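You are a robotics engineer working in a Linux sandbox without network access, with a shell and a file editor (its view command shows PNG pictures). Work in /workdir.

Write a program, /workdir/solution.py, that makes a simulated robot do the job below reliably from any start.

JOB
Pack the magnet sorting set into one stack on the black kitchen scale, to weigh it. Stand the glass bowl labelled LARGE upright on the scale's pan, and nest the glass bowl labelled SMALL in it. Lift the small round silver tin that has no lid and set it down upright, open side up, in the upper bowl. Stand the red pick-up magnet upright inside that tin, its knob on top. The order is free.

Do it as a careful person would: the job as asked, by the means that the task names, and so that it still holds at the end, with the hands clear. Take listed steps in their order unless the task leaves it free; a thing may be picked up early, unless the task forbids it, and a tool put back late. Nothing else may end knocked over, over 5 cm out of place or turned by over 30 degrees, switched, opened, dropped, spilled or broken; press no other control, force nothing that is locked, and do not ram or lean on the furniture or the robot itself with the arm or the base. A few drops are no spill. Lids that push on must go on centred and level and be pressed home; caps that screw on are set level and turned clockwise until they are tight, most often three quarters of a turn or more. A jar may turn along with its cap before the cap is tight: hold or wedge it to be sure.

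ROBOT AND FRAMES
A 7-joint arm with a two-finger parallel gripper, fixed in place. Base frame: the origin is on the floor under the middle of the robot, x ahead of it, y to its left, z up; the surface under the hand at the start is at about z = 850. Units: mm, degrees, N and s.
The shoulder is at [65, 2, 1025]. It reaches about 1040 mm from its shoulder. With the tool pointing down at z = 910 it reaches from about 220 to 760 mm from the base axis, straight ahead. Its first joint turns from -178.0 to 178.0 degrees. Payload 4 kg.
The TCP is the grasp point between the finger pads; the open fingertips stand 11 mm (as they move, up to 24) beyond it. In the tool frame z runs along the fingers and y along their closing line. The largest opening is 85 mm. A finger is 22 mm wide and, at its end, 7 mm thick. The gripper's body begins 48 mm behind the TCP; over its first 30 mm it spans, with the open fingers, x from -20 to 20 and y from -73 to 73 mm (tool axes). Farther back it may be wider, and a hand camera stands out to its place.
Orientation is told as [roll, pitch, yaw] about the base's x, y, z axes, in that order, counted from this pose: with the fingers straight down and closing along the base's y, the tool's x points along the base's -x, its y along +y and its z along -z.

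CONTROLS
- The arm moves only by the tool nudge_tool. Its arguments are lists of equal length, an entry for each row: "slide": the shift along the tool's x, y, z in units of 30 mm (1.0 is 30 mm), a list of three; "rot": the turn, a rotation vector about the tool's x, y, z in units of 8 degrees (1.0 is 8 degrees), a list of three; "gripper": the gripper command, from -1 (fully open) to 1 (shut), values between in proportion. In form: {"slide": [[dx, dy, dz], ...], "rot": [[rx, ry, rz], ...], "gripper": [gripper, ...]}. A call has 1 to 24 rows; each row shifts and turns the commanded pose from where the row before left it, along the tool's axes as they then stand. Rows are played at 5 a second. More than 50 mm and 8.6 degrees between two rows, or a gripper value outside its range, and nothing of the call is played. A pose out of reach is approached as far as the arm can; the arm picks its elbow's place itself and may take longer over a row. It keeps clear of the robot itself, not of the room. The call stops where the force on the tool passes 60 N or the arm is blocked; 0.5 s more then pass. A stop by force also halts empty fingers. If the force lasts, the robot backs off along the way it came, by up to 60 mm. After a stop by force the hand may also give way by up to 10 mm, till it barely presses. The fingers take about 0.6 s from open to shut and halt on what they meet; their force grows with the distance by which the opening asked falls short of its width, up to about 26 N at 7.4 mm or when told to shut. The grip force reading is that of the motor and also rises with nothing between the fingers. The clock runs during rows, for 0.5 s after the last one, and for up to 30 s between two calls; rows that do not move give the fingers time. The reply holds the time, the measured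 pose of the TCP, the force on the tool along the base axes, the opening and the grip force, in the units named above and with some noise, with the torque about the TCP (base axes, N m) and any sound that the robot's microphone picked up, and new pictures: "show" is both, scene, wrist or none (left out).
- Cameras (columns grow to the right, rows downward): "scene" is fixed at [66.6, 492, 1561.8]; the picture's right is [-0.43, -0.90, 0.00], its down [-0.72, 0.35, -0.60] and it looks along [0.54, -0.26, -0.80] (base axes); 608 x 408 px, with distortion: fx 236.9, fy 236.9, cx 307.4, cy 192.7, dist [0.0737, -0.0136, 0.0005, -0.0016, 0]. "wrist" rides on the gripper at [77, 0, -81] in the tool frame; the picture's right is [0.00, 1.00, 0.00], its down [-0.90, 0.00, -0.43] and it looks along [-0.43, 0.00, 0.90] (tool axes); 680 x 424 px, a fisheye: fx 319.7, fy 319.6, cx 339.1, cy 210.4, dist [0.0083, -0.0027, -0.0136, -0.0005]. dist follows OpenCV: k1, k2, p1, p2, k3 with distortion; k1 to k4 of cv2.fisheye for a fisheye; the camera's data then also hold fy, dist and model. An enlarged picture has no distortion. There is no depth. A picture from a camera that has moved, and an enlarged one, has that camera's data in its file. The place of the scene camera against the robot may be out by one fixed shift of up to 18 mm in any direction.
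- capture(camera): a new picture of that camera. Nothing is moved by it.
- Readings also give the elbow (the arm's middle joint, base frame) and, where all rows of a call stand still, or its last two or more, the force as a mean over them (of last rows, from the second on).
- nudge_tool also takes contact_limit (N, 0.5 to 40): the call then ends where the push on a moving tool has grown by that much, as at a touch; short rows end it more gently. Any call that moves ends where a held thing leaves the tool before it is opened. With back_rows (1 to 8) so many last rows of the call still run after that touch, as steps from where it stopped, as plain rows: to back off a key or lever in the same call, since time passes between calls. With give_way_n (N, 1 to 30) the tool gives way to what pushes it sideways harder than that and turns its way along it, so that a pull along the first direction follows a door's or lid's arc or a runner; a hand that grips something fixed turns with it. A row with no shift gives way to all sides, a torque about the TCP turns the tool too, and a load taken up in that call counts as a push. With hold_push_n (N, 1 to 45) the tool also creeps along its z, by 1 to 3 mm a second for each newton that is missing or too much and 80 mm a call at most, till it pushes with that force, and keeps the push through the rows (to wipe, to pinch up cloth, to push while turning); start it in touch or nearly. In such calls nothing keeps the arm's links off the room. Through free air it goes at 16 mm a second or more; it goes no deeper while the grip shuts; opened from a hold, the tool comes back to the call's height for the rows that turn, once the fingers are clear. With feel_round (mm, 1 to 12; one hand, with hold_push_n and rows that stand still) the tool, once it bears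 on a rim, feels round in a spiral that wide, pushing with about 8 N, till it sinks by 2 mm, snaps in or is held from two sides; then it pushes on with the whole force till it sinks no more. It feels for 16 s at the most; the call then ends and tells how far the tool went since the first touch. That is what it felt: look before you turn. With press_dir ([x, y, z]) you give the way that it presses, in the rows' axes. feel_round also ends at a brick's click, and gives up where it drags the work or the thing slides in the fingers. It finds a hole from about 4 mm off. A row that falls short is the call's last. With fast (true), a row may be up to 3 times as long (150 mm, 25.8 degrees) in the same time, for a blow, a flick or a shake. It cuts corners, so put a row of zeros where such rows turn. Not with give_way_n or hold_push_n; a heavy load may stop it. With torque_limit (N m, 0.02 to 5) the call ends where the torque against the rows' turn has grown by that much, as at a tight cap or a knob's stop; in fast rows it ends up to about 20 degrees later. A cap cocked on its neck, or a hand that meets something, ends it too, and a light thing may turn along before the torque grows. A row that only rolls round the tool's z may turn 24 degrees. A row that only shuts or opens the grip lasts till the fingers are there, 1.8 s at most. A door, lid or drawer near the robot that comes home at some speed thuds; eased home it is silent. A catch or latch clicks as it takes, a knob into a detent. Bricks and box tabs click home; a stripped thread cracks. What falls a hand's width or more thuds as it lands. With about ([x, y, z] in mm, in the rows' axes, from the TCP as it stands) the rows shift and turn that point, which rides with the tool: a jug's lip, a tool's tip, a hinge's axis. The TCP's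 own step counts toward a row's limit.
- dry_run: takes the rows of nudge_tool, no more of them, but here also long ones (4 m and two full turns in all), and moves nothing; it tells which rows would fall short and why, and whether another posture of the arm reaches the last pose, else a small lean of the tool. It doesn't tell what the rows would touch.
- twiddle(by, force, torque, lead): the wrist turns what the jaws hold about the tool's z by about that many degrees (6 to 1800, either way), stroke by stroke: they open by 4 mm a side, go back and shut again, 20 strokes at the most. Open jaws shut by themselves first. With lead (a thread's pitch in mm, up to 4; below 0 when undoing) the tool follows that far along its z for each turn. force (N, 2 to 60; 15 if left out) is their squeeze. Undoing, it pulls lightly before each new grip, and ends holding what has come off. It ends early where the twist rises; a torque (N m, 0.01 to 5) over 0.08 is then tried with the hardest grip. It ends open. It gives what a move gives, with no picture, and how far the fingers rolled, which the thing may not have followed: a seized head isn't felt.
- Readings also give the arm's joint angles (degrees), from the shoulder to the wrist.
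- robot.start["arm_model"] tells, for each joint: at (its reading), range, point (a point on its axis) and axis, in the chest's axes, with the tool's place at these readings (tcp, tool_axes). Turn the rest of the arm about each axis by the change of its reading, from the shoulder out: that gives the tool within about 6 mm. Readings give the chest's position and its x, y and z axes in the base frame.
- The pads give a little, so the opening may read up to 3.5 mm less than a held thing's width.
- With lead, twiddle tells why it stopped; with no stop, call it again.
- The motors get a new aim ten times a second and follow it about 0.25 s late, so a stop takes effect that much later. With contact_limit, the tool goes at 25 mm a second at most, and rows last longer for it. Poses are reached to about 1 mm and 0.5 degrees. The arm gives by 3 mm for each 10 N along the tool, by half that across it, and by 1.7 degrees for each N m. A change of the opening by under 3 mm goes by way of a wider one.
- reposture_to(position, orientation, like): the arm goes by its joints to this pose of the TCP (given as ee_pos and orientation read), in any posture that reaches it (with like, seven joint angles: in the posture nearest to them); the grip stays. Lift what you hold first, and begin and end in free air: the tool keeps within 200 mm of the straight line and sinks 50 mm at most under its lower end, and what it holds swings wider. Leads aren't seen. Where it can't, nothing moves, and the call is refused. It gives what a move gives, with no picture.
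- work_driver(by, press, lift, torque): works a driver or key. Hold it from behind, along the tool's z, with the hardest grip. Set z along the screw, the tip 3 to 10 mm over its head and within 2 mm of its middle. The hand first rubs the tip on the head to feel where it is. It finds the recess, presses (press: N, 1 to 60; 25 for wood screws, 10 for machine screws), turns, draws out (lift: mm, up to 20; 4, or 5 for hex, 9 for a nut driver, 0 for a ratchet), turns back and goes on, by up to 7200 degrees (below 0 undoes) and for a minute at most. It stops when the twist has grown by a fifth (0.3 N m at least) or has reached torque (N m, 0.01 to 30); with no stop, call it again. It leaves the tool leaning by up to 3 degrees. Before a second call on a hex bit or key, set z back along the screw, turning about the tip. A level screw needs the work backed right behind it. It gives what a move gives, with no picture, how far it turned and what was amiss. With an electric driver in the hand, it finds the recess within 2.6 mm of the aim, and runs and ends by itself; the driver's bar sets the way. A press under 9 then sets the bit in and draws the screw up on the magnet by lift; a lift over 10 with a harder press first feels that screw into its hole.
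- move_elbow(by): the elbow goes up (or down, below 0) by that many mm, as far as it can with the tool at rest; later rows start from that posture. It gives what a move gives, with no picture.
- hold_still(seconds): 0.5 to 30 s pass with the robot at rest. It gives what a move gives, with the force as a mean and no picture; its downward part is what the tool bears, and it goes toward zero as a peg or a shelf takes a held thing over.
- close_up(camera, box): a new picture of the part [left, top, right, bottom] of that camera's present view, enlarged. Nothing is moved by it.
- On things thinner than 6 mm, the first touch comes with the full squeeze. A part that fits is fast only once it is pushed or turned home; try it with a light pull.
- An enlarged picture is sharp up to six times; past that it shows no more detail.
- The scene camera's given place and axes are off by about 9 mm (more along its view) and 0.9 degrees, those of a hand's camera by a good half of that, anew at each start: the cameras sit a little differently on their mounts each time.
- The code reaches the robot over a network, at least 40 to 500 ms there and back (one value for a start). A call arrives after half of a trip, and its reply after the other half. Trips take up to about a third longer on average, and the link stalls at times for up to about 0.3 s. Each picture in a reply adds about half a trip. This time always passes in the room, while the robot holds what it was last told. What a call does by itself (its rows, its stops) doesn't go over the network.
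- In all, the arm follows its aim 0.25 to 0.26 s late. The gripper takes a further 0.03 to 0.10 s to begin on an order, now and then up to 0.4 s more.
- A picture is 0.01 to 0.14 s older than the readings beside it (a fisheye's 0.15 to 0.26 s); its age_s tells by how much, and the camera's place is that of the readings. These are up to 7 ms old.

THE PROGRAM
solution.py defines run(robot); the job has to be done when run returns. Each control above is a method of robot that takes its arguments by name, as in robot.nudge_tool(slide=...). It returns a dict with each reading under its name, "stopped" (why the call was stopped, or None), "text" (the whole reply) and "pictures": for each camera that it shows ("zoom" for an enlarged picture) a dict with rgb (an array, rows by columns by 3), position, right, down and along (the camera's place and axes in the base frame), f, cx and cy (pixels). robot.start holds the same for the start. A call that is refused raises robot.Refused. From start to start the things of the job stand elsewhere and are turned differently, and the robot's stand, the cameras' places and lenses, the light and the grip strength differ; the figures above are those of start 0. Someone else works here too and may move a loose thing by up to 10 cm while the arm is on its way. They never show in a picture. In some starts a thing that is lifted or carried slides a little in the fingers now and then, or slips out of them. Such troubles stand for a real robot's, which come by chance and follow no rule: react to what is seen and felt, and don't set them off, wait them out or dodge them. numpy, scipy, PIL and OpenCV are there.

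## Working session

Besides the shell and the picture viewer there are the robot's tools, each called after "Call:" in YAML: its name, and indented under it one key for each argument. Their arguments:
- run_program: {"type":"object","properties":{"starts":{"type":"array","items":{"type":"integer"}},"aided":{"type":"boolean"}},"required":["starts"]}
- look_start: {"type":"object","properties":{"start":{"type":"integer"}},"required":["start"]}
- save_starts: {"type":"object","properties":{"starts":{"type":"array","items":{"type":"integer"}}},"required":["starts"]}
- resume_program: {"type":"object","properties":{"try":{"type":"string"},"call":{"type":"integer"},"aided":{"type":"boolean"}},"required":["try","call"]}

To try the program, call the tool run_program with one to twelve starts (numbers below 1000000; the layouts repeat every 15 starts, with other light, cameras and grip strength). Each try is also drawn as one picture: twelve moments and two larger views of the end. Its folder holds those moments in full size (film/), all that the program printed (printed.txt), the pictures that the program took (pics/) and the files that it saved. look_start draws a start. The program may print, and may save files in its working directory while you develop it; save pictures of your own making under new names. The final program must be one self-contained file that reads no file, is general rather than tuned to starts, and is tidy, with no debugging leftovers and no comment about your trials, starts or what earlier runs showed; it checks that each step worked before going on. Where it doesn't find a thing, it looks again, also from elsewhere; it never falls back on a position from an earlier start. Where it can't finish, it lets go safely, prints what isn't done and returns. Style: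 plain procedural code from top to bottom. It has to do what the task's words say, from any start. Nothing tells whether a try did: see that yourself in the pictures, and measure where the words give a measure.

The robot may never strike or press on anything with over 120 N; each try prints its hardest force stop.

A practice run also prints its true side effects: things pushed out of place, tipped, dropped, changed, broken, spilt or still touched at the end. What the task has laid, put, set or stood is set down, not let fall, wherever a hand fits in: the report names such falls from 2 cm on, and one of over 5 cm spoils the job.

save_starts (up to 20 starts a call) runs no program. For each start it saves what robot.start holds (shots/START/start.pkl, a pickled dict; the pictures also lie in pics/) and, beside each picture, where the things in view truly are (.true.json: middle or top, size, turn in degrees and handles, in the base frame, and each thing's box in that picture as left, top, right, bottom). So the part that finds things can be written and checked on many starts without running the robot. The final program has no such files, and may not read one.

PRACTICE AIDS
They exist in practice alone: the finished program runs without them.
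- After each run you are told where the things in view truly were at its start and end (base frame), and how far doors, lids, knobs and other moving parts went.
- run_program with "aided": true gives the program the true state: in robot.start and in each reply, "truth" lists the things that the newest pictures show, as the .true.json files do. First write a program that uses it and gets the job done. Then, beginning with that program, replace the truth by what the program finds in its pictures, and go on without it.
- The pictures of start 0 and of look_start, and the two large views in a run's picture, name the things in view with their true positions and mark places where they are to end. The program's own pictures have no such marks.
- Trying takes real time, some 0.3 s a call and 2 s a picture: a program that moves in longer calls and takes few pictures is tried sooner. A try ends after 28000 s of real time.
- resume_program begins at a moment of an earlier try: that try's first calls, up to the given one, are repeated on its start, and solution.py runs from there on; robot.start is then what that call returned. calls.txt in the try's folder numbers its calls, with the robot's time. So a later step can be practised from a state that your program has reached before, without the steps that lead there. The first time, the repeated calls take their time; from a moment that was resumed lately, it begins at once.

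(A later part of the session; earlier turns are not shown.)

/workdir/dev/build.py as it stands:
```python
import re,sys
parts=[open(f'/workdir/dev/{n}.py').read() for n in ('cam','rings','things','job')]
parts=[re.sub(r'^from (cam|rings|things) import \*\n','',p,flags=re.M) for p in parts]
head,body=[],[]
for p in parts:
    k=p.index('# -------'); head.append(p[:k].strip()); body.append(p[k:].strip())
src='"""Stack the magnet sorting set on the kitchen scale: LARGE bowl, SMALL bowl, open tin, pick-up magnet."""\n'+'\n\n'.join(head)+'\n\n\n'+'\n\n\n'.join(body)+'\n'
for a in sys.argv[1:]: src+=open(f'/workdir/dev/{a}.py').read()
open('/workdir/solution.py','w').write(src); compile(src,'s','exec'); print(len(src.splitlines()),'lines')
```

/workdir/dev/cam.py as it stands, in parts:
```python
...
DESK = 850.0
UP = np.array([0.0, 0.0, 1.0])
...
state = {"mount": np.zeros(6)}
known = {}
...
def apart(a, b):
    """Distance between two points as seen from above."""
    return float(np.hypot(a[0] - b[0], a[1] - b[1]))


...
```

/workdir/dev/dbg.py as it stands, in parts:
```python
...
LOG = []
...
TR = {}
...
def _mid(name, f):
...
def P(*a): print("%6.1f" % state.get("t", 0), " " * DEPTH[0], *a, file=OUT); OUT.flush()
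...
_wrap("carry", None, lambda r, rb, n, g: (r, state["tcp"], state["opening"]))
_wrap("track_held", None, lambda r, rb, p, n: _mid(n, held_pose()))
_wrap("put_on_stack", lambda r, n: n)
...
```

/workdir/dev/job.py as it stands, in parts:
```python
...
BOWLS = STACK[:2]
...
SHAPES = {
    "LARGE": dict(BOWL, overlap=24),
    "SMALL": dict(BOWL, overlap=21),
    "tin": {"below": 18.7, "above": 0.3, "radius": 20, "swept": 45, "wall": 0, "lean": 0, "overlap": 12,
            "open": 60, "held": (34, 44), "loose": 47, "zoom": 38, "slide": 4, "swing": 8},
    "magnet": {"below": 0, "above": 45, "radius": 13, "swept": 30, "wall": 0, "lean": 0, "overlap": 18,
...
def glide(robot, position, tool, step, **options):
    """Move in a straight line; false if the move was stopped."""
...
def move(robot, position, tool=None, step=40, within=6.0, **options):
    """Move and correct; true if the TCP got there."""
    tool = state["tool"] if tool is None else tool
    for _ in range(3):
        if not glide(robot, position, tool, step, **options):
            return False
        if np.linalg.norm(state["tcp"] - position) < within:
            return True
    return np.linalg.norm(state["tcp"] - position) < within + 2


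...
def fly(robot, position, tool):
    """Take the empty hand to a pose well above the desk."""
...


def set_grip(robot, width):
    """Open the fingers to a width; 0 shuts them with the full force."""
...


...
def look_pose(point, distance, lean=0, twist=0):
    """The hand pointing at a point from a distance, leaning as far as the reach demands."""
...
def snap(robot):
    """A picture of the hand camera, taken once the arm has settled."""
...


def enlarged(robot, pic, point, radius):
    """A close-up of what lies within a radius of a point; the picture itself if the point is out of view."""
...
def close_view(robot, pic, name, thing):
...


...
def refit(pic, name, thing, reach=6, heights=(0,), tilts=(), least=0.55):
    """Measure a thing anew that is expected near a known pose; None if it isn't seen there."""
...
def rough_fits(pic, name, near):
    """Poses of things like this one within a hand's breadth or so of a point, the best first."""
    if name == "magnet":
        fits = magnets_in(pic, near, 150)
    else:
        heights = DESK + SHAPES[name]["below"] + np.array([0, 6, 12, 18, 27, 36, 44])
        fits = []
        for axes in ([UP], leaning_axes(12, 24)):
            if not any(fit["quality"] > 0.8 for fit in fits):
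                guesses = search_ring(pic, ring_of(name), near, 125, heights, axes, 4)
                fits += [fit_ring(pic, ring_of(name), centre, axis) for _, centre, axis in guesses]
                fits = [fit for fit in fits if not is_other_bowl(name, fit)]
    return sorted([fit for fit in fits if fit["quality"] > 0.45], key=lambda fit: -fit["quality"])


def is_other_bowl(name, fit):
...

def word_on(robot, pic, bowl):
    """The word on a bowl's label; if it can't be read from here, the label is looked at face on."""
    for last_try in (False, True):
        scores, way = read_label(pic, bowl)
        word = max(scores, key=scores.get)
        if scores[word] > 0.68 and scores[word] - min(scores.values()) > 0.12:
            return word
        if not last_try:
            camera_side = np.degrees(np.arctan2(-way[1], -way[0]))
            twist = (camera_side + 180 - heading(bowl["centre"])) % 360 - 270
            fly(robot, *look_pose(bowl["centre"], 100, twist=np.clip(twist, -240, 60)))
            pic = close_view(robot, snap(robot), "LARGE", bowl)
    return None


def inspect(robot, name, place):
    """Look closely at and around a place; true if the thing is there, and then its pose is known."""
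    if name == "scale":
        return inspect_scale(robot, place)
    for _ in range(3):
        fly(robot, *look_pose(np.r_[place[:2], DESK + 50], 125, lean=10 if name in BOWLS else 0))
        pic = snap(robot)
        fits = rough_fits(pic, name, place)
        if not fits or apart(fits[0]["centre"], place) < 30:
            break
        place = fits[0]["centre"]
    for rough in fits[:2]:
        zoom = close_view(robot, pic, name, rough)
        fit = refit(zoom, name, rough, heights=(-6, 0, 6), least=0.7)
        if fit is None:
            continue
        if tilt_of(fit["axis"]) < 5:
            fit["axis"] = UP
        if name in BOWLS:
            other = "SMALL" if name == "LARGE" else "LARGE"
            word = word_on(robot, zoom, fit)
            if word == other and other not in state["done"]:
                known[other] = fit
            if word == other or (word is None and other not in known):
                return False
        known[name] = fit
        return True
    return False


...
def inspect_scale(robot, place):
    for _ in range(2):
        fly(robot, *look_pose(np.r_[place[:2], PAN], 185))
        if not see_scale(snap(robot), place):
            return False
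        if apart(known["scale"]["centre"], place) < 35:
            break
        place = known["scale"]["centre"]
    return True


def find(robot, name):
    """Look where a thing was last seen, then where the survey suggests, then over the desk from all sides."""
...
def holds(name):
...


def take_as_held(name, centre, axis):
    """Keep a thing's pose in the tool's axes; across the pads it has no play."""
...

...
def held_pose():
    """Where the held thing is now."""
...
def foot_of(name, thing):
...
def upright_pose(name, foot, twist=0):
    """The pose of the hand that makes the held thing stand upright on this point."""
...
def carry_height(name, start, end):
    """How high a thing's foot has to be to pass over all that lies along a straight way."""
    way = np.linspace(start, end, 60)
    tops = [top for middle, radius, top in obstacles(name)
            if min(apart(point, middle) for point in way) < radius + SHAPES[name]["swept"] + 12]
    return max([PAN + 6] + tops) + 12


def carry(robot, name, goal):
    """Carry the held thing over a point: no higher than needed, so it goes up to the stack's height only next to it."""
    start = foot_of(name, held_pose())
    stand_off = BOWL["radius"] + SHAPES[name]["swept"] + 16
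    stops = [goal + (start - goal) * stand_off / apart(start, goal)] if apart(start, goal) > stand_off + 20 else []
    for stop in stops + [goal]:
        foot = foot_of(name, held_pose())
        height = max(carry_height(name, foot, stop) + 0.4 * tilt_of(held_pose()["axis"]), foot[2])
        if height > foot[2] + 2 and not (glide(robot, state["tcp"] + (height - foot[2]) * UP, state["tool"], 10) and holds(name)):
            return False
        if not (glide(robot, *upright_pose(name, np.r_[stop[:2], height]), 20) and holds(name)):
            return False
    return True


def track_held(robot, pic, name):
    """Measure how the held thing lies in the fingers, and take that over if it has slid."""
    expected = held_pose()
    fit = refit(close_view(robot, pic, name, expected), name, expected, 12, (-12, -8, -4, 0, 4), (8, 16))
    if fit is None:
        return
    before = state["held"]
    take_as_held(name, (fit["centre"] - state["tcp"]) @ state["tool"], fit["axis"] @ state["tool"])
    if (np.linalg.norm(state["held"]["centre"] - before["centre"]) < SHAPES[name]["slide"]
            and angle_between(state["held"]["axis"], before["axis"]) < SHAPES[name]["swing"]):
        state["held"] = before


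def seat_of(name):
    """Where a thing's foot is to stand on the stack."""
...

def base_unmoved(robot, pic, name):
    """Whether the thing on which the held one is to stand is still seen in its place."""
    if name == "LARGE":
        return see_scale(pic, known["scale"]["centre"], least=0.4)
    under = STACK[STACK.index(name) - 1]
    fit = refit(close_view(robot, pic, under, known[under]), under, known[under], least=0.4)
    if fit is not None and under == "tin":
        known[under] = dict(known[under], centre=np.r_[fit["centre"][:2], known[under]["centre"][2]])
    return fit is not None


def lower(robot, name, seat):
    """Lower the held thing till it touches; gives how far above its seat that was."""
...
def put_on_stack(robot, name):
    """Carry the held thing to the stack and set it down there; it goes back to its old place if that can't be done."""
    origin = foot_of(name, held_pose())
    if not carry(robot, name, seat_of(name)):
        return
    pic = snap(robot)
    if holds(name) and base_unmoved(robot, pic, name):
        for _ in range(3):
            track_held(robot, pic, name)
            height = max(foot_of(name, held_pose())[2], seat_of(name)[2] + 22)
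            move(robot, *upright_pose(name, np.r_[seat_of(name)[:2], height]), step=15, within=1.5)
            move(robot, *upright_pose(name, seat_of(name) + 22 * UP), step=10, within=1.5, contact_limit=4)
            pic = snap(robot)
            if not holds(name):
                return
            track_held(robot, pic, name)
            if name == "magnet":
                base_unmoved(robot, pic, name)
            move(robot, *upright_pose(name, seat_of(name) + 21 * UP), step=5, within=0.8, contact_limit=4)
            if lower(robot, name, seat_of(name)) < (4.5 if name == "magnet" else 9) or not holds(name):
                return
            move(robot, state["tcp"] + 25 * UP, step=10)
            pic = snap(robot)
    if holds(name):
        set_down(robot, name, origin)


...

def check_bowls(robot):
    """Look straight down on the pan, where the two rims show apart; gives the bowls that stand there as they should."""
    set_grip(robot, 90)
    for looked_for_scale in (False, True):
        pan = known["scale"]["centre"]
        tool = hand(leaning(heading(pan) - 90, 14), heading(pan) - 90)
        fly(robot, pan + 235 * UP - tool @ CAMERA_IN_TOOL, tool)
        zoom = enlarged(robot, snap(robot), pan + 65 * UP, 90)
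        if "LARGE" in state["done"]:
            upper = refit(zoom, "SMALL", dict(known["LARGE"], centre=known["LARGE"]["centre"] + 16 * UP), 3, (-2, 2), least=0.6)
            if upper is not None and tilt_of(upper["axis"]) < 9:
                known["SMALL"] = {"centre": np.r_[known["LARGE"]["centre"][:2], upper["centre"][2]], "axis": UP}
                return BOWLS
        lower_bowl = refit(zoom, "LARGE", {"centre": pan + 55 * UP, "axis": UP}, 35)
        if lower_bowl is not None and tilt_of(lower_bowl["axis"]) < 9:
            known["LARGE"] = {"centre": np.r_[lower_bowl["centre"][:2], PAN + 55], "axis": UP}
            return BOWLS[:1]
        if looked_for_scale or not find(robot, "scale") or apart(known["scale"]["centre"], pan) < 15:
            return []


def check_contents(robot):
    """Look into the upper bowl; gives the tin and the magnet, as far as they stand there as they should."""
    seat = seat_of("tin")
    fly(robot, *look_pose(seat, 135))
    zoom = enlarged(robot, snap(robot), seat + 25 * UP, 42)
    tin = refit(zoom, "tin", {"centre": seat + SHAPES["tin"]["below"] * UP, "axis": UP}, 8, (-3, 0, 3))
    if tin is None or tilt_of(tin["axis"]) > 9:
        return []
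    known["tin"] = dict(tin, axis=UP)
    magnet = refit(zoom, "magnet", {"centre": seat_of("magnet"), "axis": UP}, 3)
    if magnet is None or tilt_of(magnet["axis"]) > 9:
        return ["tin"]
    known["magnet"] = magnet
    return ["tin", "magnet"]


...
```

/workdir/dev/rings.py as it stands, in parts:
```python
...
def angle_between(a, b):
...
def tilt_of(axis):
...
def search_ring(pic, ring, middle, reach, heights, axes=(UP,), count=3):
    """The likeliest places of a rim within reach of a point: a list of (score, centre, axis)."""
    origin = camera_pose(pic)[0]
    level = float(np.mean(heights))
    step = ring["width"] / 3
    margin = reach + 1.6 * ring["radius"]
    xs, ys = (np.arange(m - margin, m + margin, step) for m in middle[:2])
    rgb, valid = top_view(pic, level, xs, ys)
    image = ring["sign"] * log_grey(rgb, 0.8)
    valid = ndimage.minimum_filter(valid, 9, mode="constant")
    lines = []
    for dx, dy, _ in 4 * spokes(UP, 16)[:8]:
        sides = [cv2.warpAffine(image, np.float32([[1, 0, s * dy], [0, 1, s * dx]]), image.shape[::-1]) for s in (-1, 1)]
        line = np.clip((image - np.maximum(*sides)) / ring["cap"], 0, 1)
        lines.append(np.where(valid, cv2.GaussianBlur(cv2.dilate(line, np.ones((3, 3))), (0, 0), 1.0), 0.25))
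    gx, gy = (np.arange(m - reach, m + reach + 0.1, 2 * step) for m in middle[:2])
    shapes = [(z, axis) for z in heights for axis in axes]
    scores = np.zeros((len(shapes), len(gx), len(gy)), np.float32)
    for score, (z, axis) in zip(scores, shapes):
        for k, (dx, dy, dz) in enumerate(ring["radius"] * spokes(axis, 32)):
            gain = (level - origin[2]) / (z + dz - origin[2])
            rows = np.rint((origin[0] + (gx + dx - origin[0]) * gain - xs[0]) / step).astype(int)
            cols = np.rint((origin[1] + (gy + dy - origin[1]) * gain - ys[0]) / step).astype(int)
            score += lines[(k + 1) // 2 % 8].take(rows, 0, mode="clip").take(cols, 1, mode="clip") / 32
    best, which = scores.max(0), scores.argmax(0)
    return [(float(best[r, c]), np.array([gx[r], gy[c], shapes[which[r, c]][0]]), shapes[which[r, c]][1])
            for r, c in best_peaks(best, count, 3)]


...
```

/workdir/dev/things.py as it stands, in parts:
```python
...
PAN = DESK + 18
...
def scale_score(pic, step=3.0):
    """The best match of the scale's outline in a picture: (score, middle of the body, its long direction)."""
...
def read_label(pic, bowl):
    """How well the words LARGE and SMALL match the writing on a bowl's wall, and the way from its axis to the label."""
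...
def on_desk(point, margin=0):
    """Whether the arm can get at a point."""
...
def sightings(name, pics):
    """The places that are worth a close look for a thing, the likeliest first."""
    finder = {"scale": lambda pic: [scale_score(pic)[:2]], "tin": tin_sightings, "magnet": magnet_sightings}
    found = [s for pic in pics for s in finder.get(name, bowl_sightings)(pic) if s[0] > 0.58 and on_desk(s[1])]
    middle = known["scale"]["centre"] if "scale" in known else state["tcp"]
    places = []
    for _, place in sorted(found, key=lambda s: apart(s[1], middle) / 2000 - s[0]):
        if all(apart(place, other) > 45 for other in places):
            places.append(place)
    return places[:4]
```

```bash
cd /workdir/dev; cp job.py job_v1.py; python3 - <<'E'
import re
s=open('job.py').read()
def rep(a,b,cnt=1):
    global s
    assert s.count(a)>=1,a
    s=s.replace(a,b)
rep('''    return sorted([fit for fit in fits if fit["quality"] > 0.45], key=lambda fit: -fit["quality"])

''','''    fits = [fit for fit in fits if fit["quality"] > 0.45 and apart(fit["centre"], near) < 170 and has_footing(name, fit)]
    return sorted(fits, key=lambda fit: -fit["quality"])


def has_footing(name, thing):
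    """Whether a thing in this pose could rest on the desk, on something flat, or in a bowl."""
    in_bowl = any(apart(thing["centre"], known[bowl]["centre"]) < 55 for bowl in BOWLS if bowl in known and bowl != name)
    highest = PAN + 10 + 0.4 * min(tilt_of(thing["axis"]), 45) + 35 * in_bowl
    return DESK - 12 < foot_of(name, thing)[2] < highest

''')
rep('''    for _ in range(3):
        fly(robot, *look_pose(np.r_[place[:2], DESK + 50], 125, lean=10 if name in BOWLS else 0))
        pic = snap(robot)
        fits = rough_fits(pic, name, place)
''','''    for _ in range(2):
        fly(robot, *look_pose(np.r_[place[:2], DESK + 50], 125, lean=10 if name in BOWLS else 0))
        pic = snap(robot)
        fits = rough_fits(pic if name in BOWLS else enlarged(robot, pic, np.r_[place[:2], PAN], 140), name, place)
''')
rep('''    return max([PAN + 6] + tops) + 12
''','''    return max([PAN - 2] + tops) + 24
''')
rep('''    for stop in stops + [goal]:
        foot = foot_of(name, held_pose())
        height = max(carry_height(name, foot, stop) + 0.4 * tilt_of(held_pose()["axis"]), foot[2])
        if height > foot[2] + 2 and not (glide(robot, state["tcp"] + (height - foot[2]) * UP, state["tool"], 10) and holds(name)):
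            return False
        if not (glide(robot, *upright_pose(name, np.r_[stop[:2], height]), 20) and holds(name)):
            return False
    return True
''','''    for stop in stops + [goal]:
        for _ in range(3):
            foot = foot_of(name, held_pose())
            height = max(carry_height(name, foot, stop) + 0.4 * tilt_of(held_pose()["axis"]), foot[2])
            if height < foot[2] + 3:
                break
            if not (glide(robot, state["tcp"] + (height - foot[2]) * UP, state["tool"], 10) and track_held(robot, name)):
                return False
        if not (glide(robot, *upright_pose(name, np.r_[stop[:2], height]), 20) and track_held(robot, name)):
            return False
    return True
''')
rep('''def track_held(robot, pic, name):
    """Measure how the held thing lies in the fingers, and take that over if it has slid."""
    expected = held_pose()
    fit = refit(close_view(robot, pic, name, expected), name, expected, 12, (-12, -8, -4, 0, 4), (8, 16))
    if fit is None:
        return
    before = state["held"]
    take_as_held(name, (fit["centre"] - state["tcp"]) @ state["tool"], fit["axis"] @ state["tool"])
    if (np.linalg.norm(state["held"]["centre"] - before["centre"]) < SHAPES[name]["slide"]
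            and angle_between(state["held"]["axis"], before["axis"]) < SHAPES[name]["swing"]):
        state["held"] = before
''','''def track_held(robot, name):
    """Measure how the held thing lies in the fingers, and take that over if it has slid; false if it is gone."""
    pic, before, expected = snap(robot), state["held"], held_pose()
    if not holds(name):
        return False
    fit = refit(close_view(robot, pic, name, expected), name, expected, 12, (-16, -12, -8, -4, 0, 4), (8, 16))
    if fit is not None:
        take_as_held(name, (fit["centre"] - state["tcp"]) @ state["tool"], fit["axis"] @ state["tool"])
    if (np.linalg.norm(state["held"]["centre"] - before["centre"]) < SHAPES[name]["slide"]
            and angle_between(state["held"]["axis"], before["axis"]) < SHAPES[name]["swing"]):
        state["held"] = before
    return True
''')
rep('''def base_unmoved(robot, pic, name):
    """Whether the thing on which the held one is to stand is still seen in its place."""
''','''def base_unmoved(robot, name):
    """Whether the thing on which the held one is to stand is still seen in its place."""
    pic = snap(robot)
''')
a=s.index('    pic = snap(robot)\n    if holds(name) and base_unmoved'); b=s.index('    if holds(name):\n        set_down')
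s=s[:a]+'''    if base_unmoved(robot, name):
        for _ in range(3):
            height = max(foot_of(name, held_pose())[2], seat_of(name)[2] + 22)
            move(robot, *upright_pose(name, np.r_[seat_of(name)[:2], height]), step=15, within=1.5)
            move(robot, *upright_pose(name, seat_of(name) + 22 * UP), step=10, within=1.5, contact_limit=4)
            if not track_held(robot, name):
                return
            if name == "magnet":
                base_unmoved(robot, name)
            move(robot, *upright_pose(name, seat_of(name) + 21 * UP), step=5, within=0.8, contact_limit=4)
            if lower(robot, name, seat_of(name)) < (4.5 if name == "magnet" else 9) or not holds(name):
                return
            move(robot, state["tcp"] + 25 * UP, step=10)
            if not track_held(robot, name):
                return
'''+s[b:]
a=s.index('def check_bowls'); b=s.index('def check_contents')
s=s[:a]+'''def check_bowls(robot):
    """Look at the pan from the side, where two rims show apart; gives the bowls that stand there as they should."""
    set_grip(robot, 90)
    for looked_for_scale in (False, True):
        pan = known["scale"]["centre"]
        fly(robot, *look_pose(pan + 60 * UP, 130, lean=20, twist=60))
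        zoom = enlarged(robot, snap(robot), pan + 60 * UP, 85)
        for count, heights in ((2, (67, 71)), (1, (55,))):
            name = BOWLS[count - 1]
            fit = refit(zoom, name, {"centre": pan, "axis": UP}, 30, heights, least=0.5)
            if fit is not None and tilt_of(fit["axis"]) < 7 and clear_word(read_label(zoom, fit)[0]) == name:
                known["LARGE"] = {"centre": np.r_[fit["centre"][:2], PAN + 55], "axis": UP}
                known[name] = dict(fit, axis=UP)
                return BOWLS[:count]
        if looked_for_scale or not find(robot, "scale") or apart(known["scale"]["centre"], pan) < 15:
            return []


'''+s[b:]
rep('''def word_on(robot, pic, bowl):''','''def clear_word(scores):
    word = max(scores, key=scores.get)
    return word if scores[word] > 0.68 and scores[word] - min(scores.values()) > 0.12 else None


def word_on(robot, pic, bowl):''')
rep('''        word = max(scores, key=scores.get)
        if scores[word] > 0.68 and scores[word] - min(scores.values()) > 0.12:
            return word
''','''        if clear_word(scores):
            return clear_word(scores)
''')
open('job.py','w').write(s)
s=open('rings.py').read()
rep('(0, 0), 1.0), 0.25))','(0, 0), 1.0), 0.1))')
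open('rings.py','w').write(s)
s=open('things.py').read()
rep('''    finder = {"scale": lambda pic: [scale_score(pic)[:2]], "tin": tin_sightings, "magnet": magnet_sightings}
    found = [s for pic in pics for s in finder.get(name, bowl_sightings)(pic) if s[0] > 0.58 and on_desk(s[1])]
''','''    finder, least = {"scale": (lambda pic: [scale_score(pic)[:2]], 0.45), "tin": (tin_sightings, 0.45),
                     "magnet": (magnet_sightings, 0.38)}.get(name, (bowl_sightings, 0.3))
    found = [s for pic in pics for s in finder(pic) if s[0] > least and on_desk(s[1])]
''')
open('things.py','w').write(s)
s=open('dbg.py').read()
rep('lambda r, rb, p, n: _mid(n, held_pose()))','lambda r, rb, n: (r, _mid(n, held_pose())))')
open('dbg.py','w').write(s)
E
cat > exp1.py <<'E'


_cb = check_bowls
def check_bowls(robot):
    set_grip(robot, 90)
    pan = known["scale"]["centre"]
    for lean, twist in ((0, 0), (10, 60), (30, 60), (20, 60)):
        fly(robot, *look_pose(pan + 60 * UP, 130, lean=lean, twist=twist))
        z = enlarged(robot, snap(robot), pan + 60 * UP, 85)
        LOG[-1]["exp"] = (lean, twist)
    r = _cb(robot)
    t = []
    for n, z in (("LARGE", 896), ("SMALL", 910)):
        c = np.array(TR[n]["centre"], float)
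        if apart(c, pan) < 25 and abs(c[2] - z) < 5 and TR[n]["tilt"] < 7 and len(t) == BOWLS.index(n):
            t.append(n)
            if n not in r: known[n] = {"centre": c + 27 * UP, "axis": UP}
    P("CHECK", r, "TRUTH", t)
    return t
E
python3 build.py dbg exp1
```

```text
1247 lines
```

Call:
run_program:
  starts: [23,27,21,19,24,28]
  aided: true

```text
start 23: the program ran to its end; ended at 487 s after 361 calls; force stops 0; side effects: none; picture: runs/013_start23/film.png
truly, at the start (base frame, mm): glass bowl middle [731.0, -360.0, 890.0], turned -90.0 degrees; kitchen scale pan top [368.0, -185.0, 868.0], turned -90.0 degrees; glass bowl middle [499.0, -634.0, 890.0], turned -90.0 degrees; silver disc tin middle [541.0, -435.0, 871.0], turned 120.0 degrees; pick-up magnet middle [253.0, -404.0, 872.0], turned -137.0 degrees; kitchen scale middle [350.0, -185.0, 859.0], turned -90.0 degrees; kitchen scale tare button middle [264.0, -240.0, 869.0], slid to -0.0 (shut 0.0, open 2.0); cell tester test button middle [490.0, 194.0, 876.0], slid to -0.0 (shut 0.0, open 5.0); eraser middle [685.0, -5.0, 856.0], turned -82.0 degrees; cell tester middle [469.0, 225.0, 862.0], turned -90.0 degrees
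truly, at the end (base frame, mm): glass bowl middle [360.0, -179.0, 896.0], turned -91.0 degrees; glass bowl middle [360.0, -179.0, 910.0], turned -68.0 degrees; silver disc tin middle [249.0, -407.0, 859.0], turned 99.0 degrees; pick-up magnet middle [253.0, -406.0, 885.0], turned -138.0 degrees; cell tester test button middle [490.0, 194.0, 876.0], slid to -0.0 (shut 0.0, open 5.0); cell tester middle [469.0, 225.0, 862.0], turned -90.0 degrees; small binder clip jaw middle [626.0, 240.0, 870.0], turned to -0.0 degrees (shut 0.0, open 38.0); small binder clip middle [626.0, 240.0, 868.0], turned -90.0 degrees; aa battery middle [437.0, 350.0, 857.0], turned -82.0 degrees; steel parts dish middle [625.0, 235.0, 871.0], turned -90.0 degrees; aa battery middle [472.0, 355.0, 857.0], turned -95.0 degrees; aa battery middle [507.0, 345.0, 857.0], turned -78.0 degrees; small binder clip lever middle [643.0, 240.0, 869.0], turned to -0.0 degrees (shut 0.0, open 160.0); small binder clip lever middle [643.0, 240.0, 866.0], turned to -0.0 degrees (shut 0.0, open 160.0); small binder clip jaw middle [660.0, 231.0, 870.0], turned to -0.0 degrees (shut 0.0, open 38.0); small binder clip middle [659.0, 231.0, 868.0], turned -90.0 degrees
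truly, parts that move: kitchen scale tare button slides from 0 (shut) to 2 (open) mm: -0 at the start, -0 to -0 on the way, -0 at the end; cell tester test button slides from 0 (shut) to 5 (open) mm: -0 at the start, -0 to -0 on the way, -0 at the end; small binder clip jaw turns from 0 (shut) to 38 (open) degrees: -0 at the start, -0 to -0 on the way, -0 at the end; small binder clip jaw turns from 0 (shut) to 38 (open) degrees: -0 at the start, -0 to -0 on the way, -0 at the end; small binder clip jaw turns from 0 (shut) to 38 (open) degrees: -0 at the start, -0 to -0 on the way, -0 at the end; blue binder clip jaw turns from 0 (shut) to 38 (open) degrees: -0 at the start, -0 to -0 on the way, -0 at the end; blue binder clip lever turns from 0 (shut) to 160 (open) degrees: -0 at the start, -0 to -0 on the way, -0 at the end; blue binder clip lever turns from 0 (shut) to 160 (open) degrees: -0 at the start, -0 to -0 on the way, -0 at the end
Could not find: tin
Not on the stack: tin, magnet

start 27: the program ran to its end; ended at 287 s after 226 calls; force stops 0; side effects: none; picture: runs/013_start27/film.png
truly, at the start (base frame, mm): glass bowl middle [781.0, 240.0, 890.0], turned -90.0 degrees; kitchen scale pan top [418.0, 415.0, 868.0], turned -90.0 degrees; glass bowl middle [549.0, -34.0, 890.0], turned -90.0 degrees; silver disc tin middle [595.0, 194.0, 871.0], turned 126.0 degrees; pick-up magnet middle [456.0, -6.0, 872.0], turned -54.0 degrees; kitchen scale tare button middle [314.0, 360.0, 869.0], slid to -0.0 (shut 0.0, open 2.0); kitchen scale middle [400.0, 415.0, 859.0], turned -90.0 degrees
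truly, at the end (base frame, mm): glass bowl middle [421.0, 412.0, 896.0], turned -61.0 degrees; kitchen scale pan top [418.0, 415.0, 868.0], turned -90.0 degrees; glass bowl middle [421.0, 412.0, 910.0], turned -39.0 degrees; silver disc tin middle [421.0, 414.0, 896.0], turned 155.0 degrees; pick-up magnet middle [422.0, 414.0, 914.0], turned -4.0 degrees; kitchen scale tare button middle [314.0, 360.0, 869.0], slid to -0.0 (shut 0.0, open 2.0); plywood base board middle [669.0, 105.0, 856.0], turned -85.0 degrees; kitchen scale middle [400.0, 415.0, 859.0], turned -90.0 degrees
truly, parts that move: kitchen scale tare button slides from 0 (shut) to 2 (open) mm: -0 at the start, -0 to -0 on the way, -0 at the end; blue binder clip jaw turns from 0 (shut) to 38 (open) degrees: -0 at the start, -0 to -0 on the way, -0 at the end; cell tester test button slides from 0 (shut) to 5 (open) mm: -0 at the start, -0 to -0 on the way, -0 at the end; bend of the ribbon cable turns from -80 (shut) to 80 (open) degrees: 0 at the start, 0 to 0 on the way, 0 at the end; bend of the ribbon cable turns from -80 (shut) to 80 (open) degrees: 0 at the start, 0 to 0 on the way, 0 at the end; bend of the ribbon cable turns from -80 (shut) to 80 (open) degrees: 0.1 at the start, 0.1 to 0.1 on the way, 0.1 at the end; bend of the ribbon cable turns from -80 (shut) to 80 (open) degrees: 0.1 at the start, 0.1 to 0.1 on the way, 0.1 at the end; bend of the ribbon cable turns from -80 (shut) to 80 (open) degrees: -0 at the start, -0 to -0 on the way, -0 at the end
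The set stands in one stack on the scale.

start 21: the program ran to its end; ended at 439 s after 336 calls; force stops 0; side effects: none; picture: runs/013_start21/film.png
truly, at the start (base frame, mm): glass bowl middle [781.0, 290.0, 890.0], turned -90.0 degrees; kitchen scale pan top [418.0, 465.0, 868.0], turned -90.0 degrees; glass bowl middle [549.0, 16.0, 890.0], turned -90.0 degrees; silver disc tin middle [601.0, 205.0, 871.0], turned -110.0 degrees; pick-up magnet middle [292.0, 142.0, 872.0], turned 23.0 degrees; foam screen wiper middle [530.0, -320.0, 865.0]; tied cable bundle middle [657.0, -82.0, 861.0], turned -90.0 degrees; usb stick middle [500.0, -400.0, 854.0], turned -65.0 degrees; video cable middle [713.0, -168.0, 862.0]; bend of the ribbon cable middle [778.0, -112.0, 889.0], turned to -0.0 degrees (shut -80.0, open 80.0); red magnet lead middle [764.0, -105.0, 859.0]; bend of the ribbon cable middle [771.0, -73.0, 869.0], turned to 0.1 degrees (shut -80.0, open 80.0); plywood sheet middle [756.0, -242.0, 852.0], turned -85.0 degrees; white jumper wire middle [807.0, -157.0, 886.0]; bend of the ribbon cable middle [813.0, -106.0, 898.0], turned to 0.0 degrees (shut -80.0, open 80.0); green jumper wire middle [827.0, -168.0, 910.0]
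truly, at the end (base frame, mm): glass bowl middle [416.0, 461.0, 896.0], turned -58.0 degrees; kitchen scale pan top [418.0, 465.0, 868.0], turned -90.0 degrees; glass bowl middle [416.0, 461.0, 910.0], turned -35.0 degrees; silver disc tin middle [328.0, 54.0, 859.0], turned -119.0 degrees; pick-up magnet middle [326.0, 52.0, 882.0], turned 21.0 degrees; plywood base board middle [669.0, 155.0, 856.0], turned -85.0 degrees; kitchen scale tare button middle [314.0, 410.0, 869.0], slid to -0.0 (shut 0.0, open 2.0)
truly, parts that move: bend of the ribbon cable turns from -80 (shut) to 80 (open) degrees: -0 at the start, -0 to -0 on the way, -0 at the end; bend of the ribbon cable turns from -80 (shut) to 80 (open) degrees: 0.1 at the start, 0.1 to 0.1 on the way, 0.1 at the end; bend of the ribbon cable turns from -80 (shut) to 80 (open) degrees: 0 at the start, 0 to 0 on the way, 0 at the end; kitchen scale tare button slides from 0 (shut) to 2 (open) mm: -0 at the start, -0 to -0 on the way, -0 at the end; blue binder clip jaw turns from 0 (shut) to 38 (open) degrees: -0 at the start, -0 to -0 on the way, -0 at the end; blue binder clip lever turns from 0 (shut) to 160 (open) degrees: -0 at the start, -0 to -0 on the way, -0 at the end; blue binder clip lever turns from 0 (shut) to 160 (open) degrees: -0 at the start, -0 to -0 on the way, -0 at the end; cell tester test button slides from 0 (shut) to 5 (open) mm: -0 at the start, -0 to -0 on the way, -0 at the end
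Could not find: tin
Not on the stack: tin, magnet

start 19: the program ran to its end; ended at 446 s after 347 calls; force stops 0; side effects: none; picture: runs/013_start19/film.png
truly, at the start (base frame, mm): glass bowl middle [731.0, 190.0, 890.0], turned -90.0 degrees; kitchen scale pan top [368.0, 365.0, 868.0], turned -90.0 degrees; glass bowl middle [499.0, -84.0, 890.0], turned -90.0 degrees; silver disc tin middle [562.0, 134.0, 871.0], turned -8.0 degrees; pick-up magnet middle [266.0, 227.0, 872.0], turned -154.0 degrees; kitchen scale tare button middle [264.0, 310.0, 869.0], slid to -0.0 (shut 0.0, open 2.0); kitchen scale middle [350.0, 365.0, 859.0], turned -90.0 degrees; plywood base board middle [619.0, 55.0, 856.0], turned -85.0 degrees
truly, at the end (base frame, mm): glass bowl middle [366.0, 363.0, 896.0], turned -54.0 degrees; kitchen scale pan top [368.0, 365.0, 868.0], turned -90.0 degrees; glass bowl middle [366.0, 363.0, 910.0], turned -31.0 degrees; silver disc tin middle [372.0, 360.0, 896.0], turned 16.0 degrees; pick-up magnet middle [373.0, 360.0, 914.0], turned -153.0 degrees; plywood base board middle [619.0, 55.0, 856.0], turned -85.0 degrees; kitchen scale tare button middle [264.0, 310.0, 869.0], slid to -0.0 (shut 0.0, open 2.0); kitchen scale middle [350.0, 365.0, 859.0], turned -90.0 degrees
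truly, parts that move: kitchen scale tare button slides from 0 (shut) to 2 (open) mm: -0 at the start, -0 to -0 on the way, -0 at the end; bend of the ribbon cable turns from -80 (shut) to 80 (open) degrees: 0 at the start, 0 to 0 on the way, 0 at the end; bend of the ribbon cable turns from -80 (shut) to 80 (open) degrees: 0 at the start, 0 to 0 on the way, 0 at the end; bend of the ribbon cable turns from -80 (shut) to 80 (open) degrees: 0 at the start, 0 to 0 on the way, 0 at the end; bend of the ribbon cable turns from -80 (shut) to 80 (open) degrees: 0.1 at the start, 0.1 to 0.1 on the way, 0.1 at the end; blue binder clip jaw turns from 0 (shut) to 38 (open) degrees: -0 at the start, -0 to -0 on the way, -0 at the end; blue binder clip lever turns from 0 (shut) to 160 (open) degrees: -0 at the start, -0 to -0 on the way, -0 at the end; cell tester test button slides from 0 (shut) to 5 (open) mm: -0 at the start, -0 to -0 on the way, -0 at the end
The set stands in one stack on the scale.

start 24: the program ran to its end; ended at 252 s after 229 calls; force stops 0; side effects: none; picture: runs/013_start24/film.png
truly, at the start (base frame, mm): glass bowl middle [731.0, 240.0, 890.0], turned -90.0 degrees; kitchen scale pan top [368.0, 415.0, 868.0], turned -90.0 degrees; glass bowl middle [499.0, -34.0, 890.0], turned -90.0 degrees; silver disc tin middle [552.0, 140.0, 871.0], turned 37.0 degrees; pick-up magnet middle [252.0, 142.0, 872.0], turned 121.0 degrees; tied cable bundle middle [607.0, -132.0, 861.0], turned -90.0 degrees; foam screen wiper middle [480.0, -370.0, 865.0]; video cable middle [663.0, -217.0, 862.0]; bend of the ribbon cable middle [728.0, -162.0, 889.0], turned to -0.0 degrees (shut -80.0, open 80.0); red magnet lead middle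 [714.0, -155.0, 859.0]; bend of the ribbon cable middle [721.0, -122.0, 869.0], turned to 0.1 degrees (shut -80.0, open 80.0); usb stick middle [450.0, -450.0, 854.0], turned -65.0 degrees; bend of the ribbon cable middle [763.0, -156.0, 898.0], turned to 0.0 degrees (shut -80.0, open 80.0); bend of the ribbon cable middle [741.0, -75.0, 879.0], turned to 0.1 degrees (shut -80.0, open 80.0); white jumper wire middle [757.0, -207.0, 886.0]; plywood sheet middle [706.0, -292.0, 852.0], turned -85.0 degrees
truly, at the end (base frame, mm): glass bowl middle [370.0, 415.0, 896.0], turned -64.0 degrees; kitchen scale pan top [368.0, 415.0, 868.0], turned -90.0 degrees; glass bowl middle [369.0, 415.0, 912.0], turned -38.0 degrees; silver disc tin middle [369.0, 419.0, 899.0], turned 74.0 degrees; pick-up magnet middle [370.0, 419.0, 916.0], turned 138.0 degrees; plywood base board middle [619.0, 105.0, 856.0], turned -85.0 degrees; kitchen scale tare button middle [264.0, 360.0, 869.0], slid to -0.0 (shut 0.0, open 2.0); kitchen scale middle [350.0, 415.0, 859.0], turned -90.0 degrees
truly, parts that move: bend of the ribbon cable turns from -80 (shut) to 80 (open) degrees: -0 at the start, -0 to -0 on the way, -0 at the end; bend of the ribbon cable turns from -80 (shut) to 80 (open) degrees: 0.1 at the start, 0.1 to 0.1 on the way, 0.1 at the end; bend of the ribbon cable turns from -80 (shut) to 80 (open) degrees: 0 at the start, 0 to 0 on the way, 0 at the end; bend of the ribbon cable turns from -80 (shut) to 80 (open) degrees: 0.1 at the start, 0.1 to 0.1 on the way, 0.1 at the end; kitchen scale tare button slides from 0 (shut) to 2 (open) mm: -0 at the start, -0 to -0 on the way, -0 at the end; bend of the ribbon cable turns from -80 (shut) to 80 (open) degrees: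 0 at the start, 0 to 0 on the way, 0 at the end; bend of the ribbon cable turns from -80 (shut) to 80 (open) degrees: 0 at the start, 0 to 0 on the way, 0 at the end; bend of the ribbon cable turns from -80 (shut) to 80 (open) degrees: 0 at the start, 0 to 0 on the way, 0 at the end
The set stands in one stack on the scale.

start 28: the program ran to its end; ended at 525 s after 432 calls; force stops 0; side effects: none; picture: runs/013_start28/film.png
truly, at the start (base frame, mm): glass bowl middle [731.0, 290.0, 890.0], turned -90.0 degrees; kitchen scale pan top [368.0, 465.0, 868.0], turned -90.0 degrees; glass bowl middle [499.0, 16.0, 890.0], turned -90.0 degrees; silver disc tin middle [541.0, 249.0, 871.0], turned 101.0 degrees; pick-up magnet middle [285.0, 264.0, 872.0], turned -139.0 degrees; plywood base board middle [619.0, 155.0, 856.0], turned -85.0 degrees; kitchen scale tare button middle [264.0, 410.0, 869.0], slid to -0.0 (shut 0.0, open 2.0); kitchen scale middle [350.0, 465.0, 859.0], turned -90.0 degrees; bend of the ribbon cable middle [723.0, 89.0, 870.0], turned to 0.0 degrees (shut -80.0, open 80.0); tied cable bundle middle [607.0, -82.0, 861.0], turned -90.0 degrees; bend of the ribbon cable middle [746.0, 30.0, 884.0], turned to 0.0 degrees (shut -80.0, open 80.0)
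truly, at the end (base frame, mm): glass bowl middle [369.0, 460.0, 896.0], turned -65.0 degrees; kitchen scale pan top [368.0, 465.0, 868.0], turned -90.0 degrees; glass bowl middle [369.0, 460.0, 912.0], turned -46.0 degrees; silver disc tin middle [286.0, 267.0, 859.0], turned 126.0 degrees; pick-up magnet middle [286.0, 264.0, 877.0], turned -139.0 degrees; plywood base board middle [619.0, 155.0, 856.0], turned -85.0 degrees; bend of the ribbon cable middle [723.0, 89.0, 870.0], turned to 0.0 degrees (shut -80.0, open 80.0); tied cable bundle middle [607.0, -82.0, 861.0], turned -90.0 degrees
truly, parts that move: kitchen scale tare button slides from 0 (shut) to 2 (open) mm: -0 at the start, -0 to -0 on the way, -0 at the end; bend of the ribbon cable turns from -80 (shut) to 80 (open) degrees: 0 at the start, 0 to 0 on the way, 0 at the end; bend of the ribbon cable turns from -80 (shut) to 80 (open) degrees: 0 at the start, 0 to 0 on the way, 0 at the end; bend of the ribbon cable turns from -80 (shut) to 80 (open) degrees: 0 at the start, 0 to 0 on the way, 0 at the end; bend of the ribbon cable turns from -80 (shut) to 80 (open) degrees: -0 at the start, -0 to -0 on the way, -0 at the end; bend of the ribbon cable turns from -80 (shut) to 80 (open) degrees: 0.1 at the start, 0.1 to 0.1 on the way, 0.1 at the end; bend of the ribbon cable turns from -80 (shut) to 80 (open) degrees: 0.1 at the start, 0.1 to 0.1 on the way, 0.1 at the end; bend of the ribbon cable turns from -80 (shut) to 80 (open) degrees: 0 at the start, 0 to 0 on the way, 0 at the end
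Could not find: tin
Not on the stack: tin, magnet
```

```bash
cd /workdir/runs; for s in 23 21 28; do echo == $s; awk '/put_on_stack magnet/{f=1} f' 013_start$s/out.txt | grep -v "sightings\|scale_score" | head -32 | cut -c1-150; done; grep -h CHECK 013*/out.txt
```

```text
== 23
 300.3  put_on_stack magnet
 302.6   refit -> #122 magnet [ 253.3 -402.9  911.1] tilt 3 q 0.93 TRUE [254.0, -404.0, 912.0] tilt 2
 302.6   track_held -> (True, '[ 254.7 -403.3  912.9] tilt 0 q 0.00')
 306.3   refit -> #124 magnet [ 312.  -272.7  910. ] tilt 6 q 0.85 TRUE [313.0, -273.0, 912.0] tilt 4
 306.3   track_held -> (True, '[ 312.9 -271.7  912. ] tilt 0 q 0.00')
 310.0   refit -> #126 magnet [ 311.  -273.3  981.2] tilt 7 q 0.76 TRUE [313.0, -274.0, 984.0] tilt 4
 310.0   track_held -> (True, '[ 312.6 -272.4  984. ] tilt 0 q 0.00')
 313.2   refit -> #128 magnet [ 355.9 -183.2  982.5] tilt 6 q 0.90 TRUE [358.0, -183.0, 984.0] tilt 4
 313.2   track_held -> (True, '[ 356.9 -182.2  984.8] tilt 0 q 0.00')
 313.2   carry -> (True, array([ 356.8, -182.3, 1013.5]), 20.9)
 314.6   refit -> #130 tin [ 356.6 -182.5  896.6] tilt 1 q 0.88 TRUE [357.0, -183.0, 897.0] tilt 0
 319.3   refit -> #132 magnet [ 356.5 -183.3  933.1] tilt 5 q 0.92 TRUE [358.0, -184.0, 935.0] tilt 4
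 319.3   track_held -> (True, '[ 357.2 -182.3  934.8] tilt 0 q 0.00')
 320.7   refit -> #134 tin [ 355.6 -182.6  898.9] tilt 33 q 0.48 TRUE [357.0, -183.0, 897.0] tilt 0
 324.3   stopped: stopped in row 8: the force on the tool changed by as much a [358.8, -179.0, 951.7] [-0.1, 0.4, -0.1] w 20.9
 324.3   lower -> 9.2 seat [ 358.8 -178.6  891.5]
 326.5   refit -> #136 magnet [ 358.4 -180.   946.8] tilt 5 q 0.90 TRUE [359.0, -180.0, 948.0] tilt 4
 326.5   track_held -> (True, '[ 358.8 -179.2  947.9] tilt 0 q 0.00')
 330.7   refit -> #138 magnet [ 357.4 -180.3  933. ] tilt 6 q 0.85 TRUE [359.0, -180.0, 935.0] tilt 4
 330.7   track_held -> (True, '[ 358.8 -179.   935.7] tilt 0 q 0.00')
 332.0   refit -> #140 tin [ 356.5 -181.5  897. ] tilt 4 q 0.65 TRUE [357.0, -184.0, 909.0] tilt 0
 335.5   stopped: stopped in row 7: the force on the tool changed by as much a [356.1, -182.1, 951.8] [-0.4, 0.2, -0.2] w 20.9
 335.5   lower -> 9.3 seat [ 356.4 -182.1  891.5]
 337.8   refit -> #142 magnet [ 354.2 -182.9  947.2] tilt 6 q 0.92 TRUE [356.0, -184.0, 948.0] tilt 4
 337.8   track_held -> (True, '[ 354.8 -182.2  948.6] tilt 0 q 0.00')
 342.3   refit -> #144 magnet [ 356.6 -183.3  934.5] tilt 10 q 0.94 TRUE [358.0, -184.0, 936.0] tilt 9
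 342.3   track_held -> (True, '[ 356.3 -181.9  935.6] tilt 0 q 0.00')
 343.6   refit -> #146 tin [ 357.4 -186.3  897.9] tilt 4 q 0.65 TRUE [357.0, -189.0, 909.0] tilt 5
 349.0   stopped: stopped in row 8: the force on the tool changed by as much a [357.7, -185.3, 952.8] [0.0, 0.3, 1.5] w 19.8
 349.0   lower -> 10.3 seat [ 356.8 -186.7  891.5]
 351.2   refit -> #148 magnet [ 357.7 -187.5  948. ] tilt 10 q 0.89 TRUE [359.0, -189.0, 948.0] tilt 9
 351.2   track_held -> (True, '[ 356.8 -186.6  948.3] tilt 0 q 0.00')
== 21
 264.4  put_on_stack magnet
 267.0   refit -> #112 magnet [323.9  50.  911.6] tilt 3 q 0.86 TRUE [325.0, 51.0, 912.0] tilt 0
 267.0   track_held -> (True, '[325.   50.7 911.9] tilt 0 q 0.00')
 272.6   refit -> #114 magnet [394.2 364.1 913.8] tilt 5 q 0.93 TRUE [396.0, 364.0, 913.0] tilt 1
 272.6   track_held -> (True, '[395.  365.  913.9] tilt 5 q 0.00')
 276.4   refit -> #116 magnet [393.2 364.7 986.2] tilt 5 q 0.93 TRUE [395.0, 365.0, 985.0] tilt 0
 276.4   track_held -> (True, '[394.2 365.4 986.1] tilt 4 q 0.00')
 279.9   refit -> #118 magnet [417.5 458.3 985.6] tilt 1 q 0.92 TRUE [419.0, 459.0, 985.0] tilt 4
 279.9   track_held -> (True, '[417.6 459.8 986.1] tilt 0 q 0.00')
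 279.9   carry -> (True, array([ 417.1,  459.9, 1013.4]), 20.5)
 281.2   refit -> #120 tin [416.8 460.3 896.8] tilt 1 q 1.00 TRUE [417.0, 461.0, 896.0] tilt 0
 286.2   refit -> #122 magnet [415.9 459.8 935.2] tilt 2 q 0.93 TRUE [417.0, 461.0, 934.0] tilt 4
 286.2   track_held -> (True, '[415.9 461.3 935.3] tilt 0 q 0.00')
 287.6   refit -> #124 tin [417.  459.1 898.5] tilt 8 q 0.77 TRUE [417.0, 461.0, 896.0] tilt 0
 293.4   stopped: stopped in row 10: the force on the tool changed by as much  [415.7, 460.0, 947.4] [0.4, 0.1, 0.0] w 20.5
 293.4   lower -> 6.5 seat [416.4 460.3 891.3]
 295.7   refit -> #126 magnet [416.8 458.5 944.5] tilt 2 q 0.89 TRUE [417.0, 460.0, 944.0] tilt 4
 295.7   track_held -> (True, '[416.6 460.5 944.9] tilt 0 q 0.00')
 299.2   refit -> #128 magnet [417.5 458.4 934.7] tilt 2 q 0.91 TRUE [418.0, 459.0, 935.0] tilt 4
 299.2   track_held -> (True, '[416.7 459.8 935.6] tilt 0 q 0.00')
 300.6   refit -> #130 tin None TRUE [418.0, 463.0, 912.0] tilt 0
 304.6   stopped: stopped in row 10: the force on the tool changed by as much  [416.0, 462.0, 947.5] [0.1, -0.1, 0.4] w 20.5
 304.6   lower -> 6.6 seat [416.4 460.3 891.3]
 306.9   refit -> #132 magnet [417.5 458.3 942.6] tilt 2 q 0.91 TRUE [418.0, 459.0, 942.0] tilt 4
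 306.9   track_held -> (True, '[417.  460.1 943.1] tilt 0 q 0.00')
 310.1   refit -> #134 magnet [415.7 459.6 936.4] tilt 1 q 0.92 TRUE [418.0, 460.0, 935.0] tilt 4
 310.1   track_held -> (True, '[416.6 460.5 936. ] tilt 1 q 0.00')
 311.6   refit -> #136 tin None TRUE [418.0, 463.0, 912.0] tilt 1
 315.5   stopped: stopped in row 9: the force on the tool changed by as much a [415.7, 459.2, 947.5] [0.5, 0.1, 0.0] w 20.5
 315.5   lower -> 6.6 seat [416.4 460.3 891.3]
 317.7   refit -> #138 magnet [416.2 457.8 944.6] tilt 2 q 0.92 TRUE [417.0, 459.0, 945.0] tilt 4
 317.7   track_held -> (True, '[415.8 459.7 945.6] tilt 0 q 0.00')
== 28
 360.2  put_on_stack magnet
 362.4   refit -> #160 magnet [282.3 265.2 915.1] tilt 4 q 0.76 TRUE [285.0, 265.0, 913.0] tilt 0
 362.4   track_held -> (True, '[283.  266.  915.1] tilt 4 q 0.00')
 365.5   refit -> #162 magnet [335.3 363.5 909. ] tilt 1 q 0.86 TRUE [335.0, 365.0, 910.0] tilt 4
 365.5   track_held -> (True, '[335.7 364.1 909. ] tilt 1 q 0.00')
 368.9   refit -> #164 magnet [332.4 364.3 990.2] tilt 0 q 0.81 TRUE [333.0, 365.0, 990.0] tilt 4
 368.9   track_held -> (True, '[334.2 364.  988.9] tilt 1 q 0.00')
 372.0   refit -> #166 magnet [371.4 458.7 989.8] tilt 1 q 0.81 TRUE [372.0, 460.0, 990.0] tilt 3
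 372.0   track_held -> (True, '[373.  458.8 988.5] tilt 0 q 0.00')
 372.0   carry -> (True, array([ 369.3,  461.4, 1018.5]), 20.4)
 373.2   refit -> #168 tin [371.9 457.9 899. ] tilt 0 q 1.00 TRUE [372.0, 459.0, 898.0] tilt 0
 378.9   refit -> #170 magnet [369.8 459.4 939.5] tilt 1 q 0.98 TRUE [371.0, 460.0, 939.0] tilt 3
 378.9   track_held -> (True, '[370.2 460.  939.6] tilt 1 q 0.00')
 380.1   refit -> #172 tin [372.1 456.6 901. ] tilt 10 q 0.77 TRUE [372.0, 459.0, 898.0] tilt 0
 385.1   stopped: stopped in row 7: the force on the tool changed by as much a [369.0, 458.4, 958.0] [-1.2, -0.4, 1.3] w 20.4
 385.1   lower -> 14.1 seat [371.3 458.1 893.6]
 387.2   refit -> #174 magnet [370.6 456.7 954.8] tilt 0 q 0.97 TRUE [372.0, 457.0, 954.0] tilt 4
 387.2   track_held -> (True, '[371.1 457.4 954.8] tilt 1 q 0.00')
 390.6   refit -> #176 magnet [370.1 458.3 938.6] tilt 1 q 0.97 TRUE [371.0, 458.0, 938.0] tilt 4
 390.6   track_held -> (True, '[370.5 458.8 938.6] tilt 0 q 0.00')
 391.8   refit -> #178 tin None TRUE [371.0, 462.0, 907.0] tilt 1
 395.7   stopped: stopped in row 7: the force on the tool changed by as much a [369.6, 459.7, 958.2] [-0.5, 0.3, 0.4] w 20.4
 395.7   lower -> 14.3 seat [371.3 458.1 893.6]
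 397.8   refit -> #180 magnet [370.6 456.2 953.5] tilt 0 q 0.92 TRUE [372.0, 457.0, 953.0] tilt 4
 397.8   track_held -> (True, '[370.8 457.1 953.7] tilt 0 q 0.00')
 401.1   refit -> #182 magnet [370.8 456.8 938.3] tilt 1 q 0.88 TRUE [372.0, 457.0, 937.0] tilt 4
 401.1   track_held -> (True, '[371.2 457.6 938.4] tilt 0 q 0.00')
 402.3   refit -> #184 tin None TRUE [372.0, 461.0, 907.0] tilt 1
 405.4   stopped: stopped in row 6: the force on the tool changed by as much a [370.3, 460.5, 957.9] [-0.1, -0.2, 0.6] w 20.4
 405.4   lower -> 14.0 seat [371.3 458.1 893.6]
 407.5   refit -> #186 magnet [371.4 456.4 954.8] tilt 1 q 0.90 TRUE [372.0, 457.0, 954.0] tilt 4
 407.5   track_held -> (True, '[371.3 457.6 955.3] tilt 0 q 0.00')
 129.2   CHECK ['LARGE'] TRUTH ['LARGE']
 196.4   CHECK ['LARGE', 'SMALL'] TRUTH ['LARGE', 'SMALL']
 272.1   CHECK ['LARGE', 'SMALL'] TRUTH ['LARGE', 'SMALL']
 344.9   CHECK ['LARGE', 'SMALL'] TRUTH ['LARGE', 'SMALL']
 115.8   CHECK ['LARGE'] TRUTH ['LARGE']
 180.5   CHECK ['LARGE', 'SMALL'] TRUTH ['LARGE', 'SMALL']
 358.2   CHECK ['LARGE', 'SMALL'] TRUTH ['LARGE', 'SMALL']
 168.2   CHECK ['LARGE'] TRUTH ['LARGE']
 231.6   CHECK ['LARGE', 'SMALL'] TRUTH ['LARGE', 'SMALL']
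 387.3   CHECK ['LARGE', 'SMALL'] TRUTH ['LARGE', 'SMALL']
 103.1   CHECK ['LARGE'] TRUTH ['LARGE']
 159.5   CHECK ['LARGE', 'SMALL'] TRUTH ['LARGE', 'SMALL']
 122.7   CHECK ['LARGE'] TRUTH ['LARGE']
 183.1   CHECK ['LARGE', 'SMALL'] TRUTH ['LARGE', 'SMALL']
 119.5   CHECK ['LARGE'] TRUTH ['LARGE']
 188.4   CHECK [] TRUTH []
 236.1   CHECK ['LARGE'] TRUTH ['LARGE']
 296.6   CHECK ['LARGE', 'SMALL'] TRUTH ['LARGE', 'SMALL']
 441.6   CHECK ['LARGE', 'SMALL'] TRUTH ['LARGE', 'SMALL']
```

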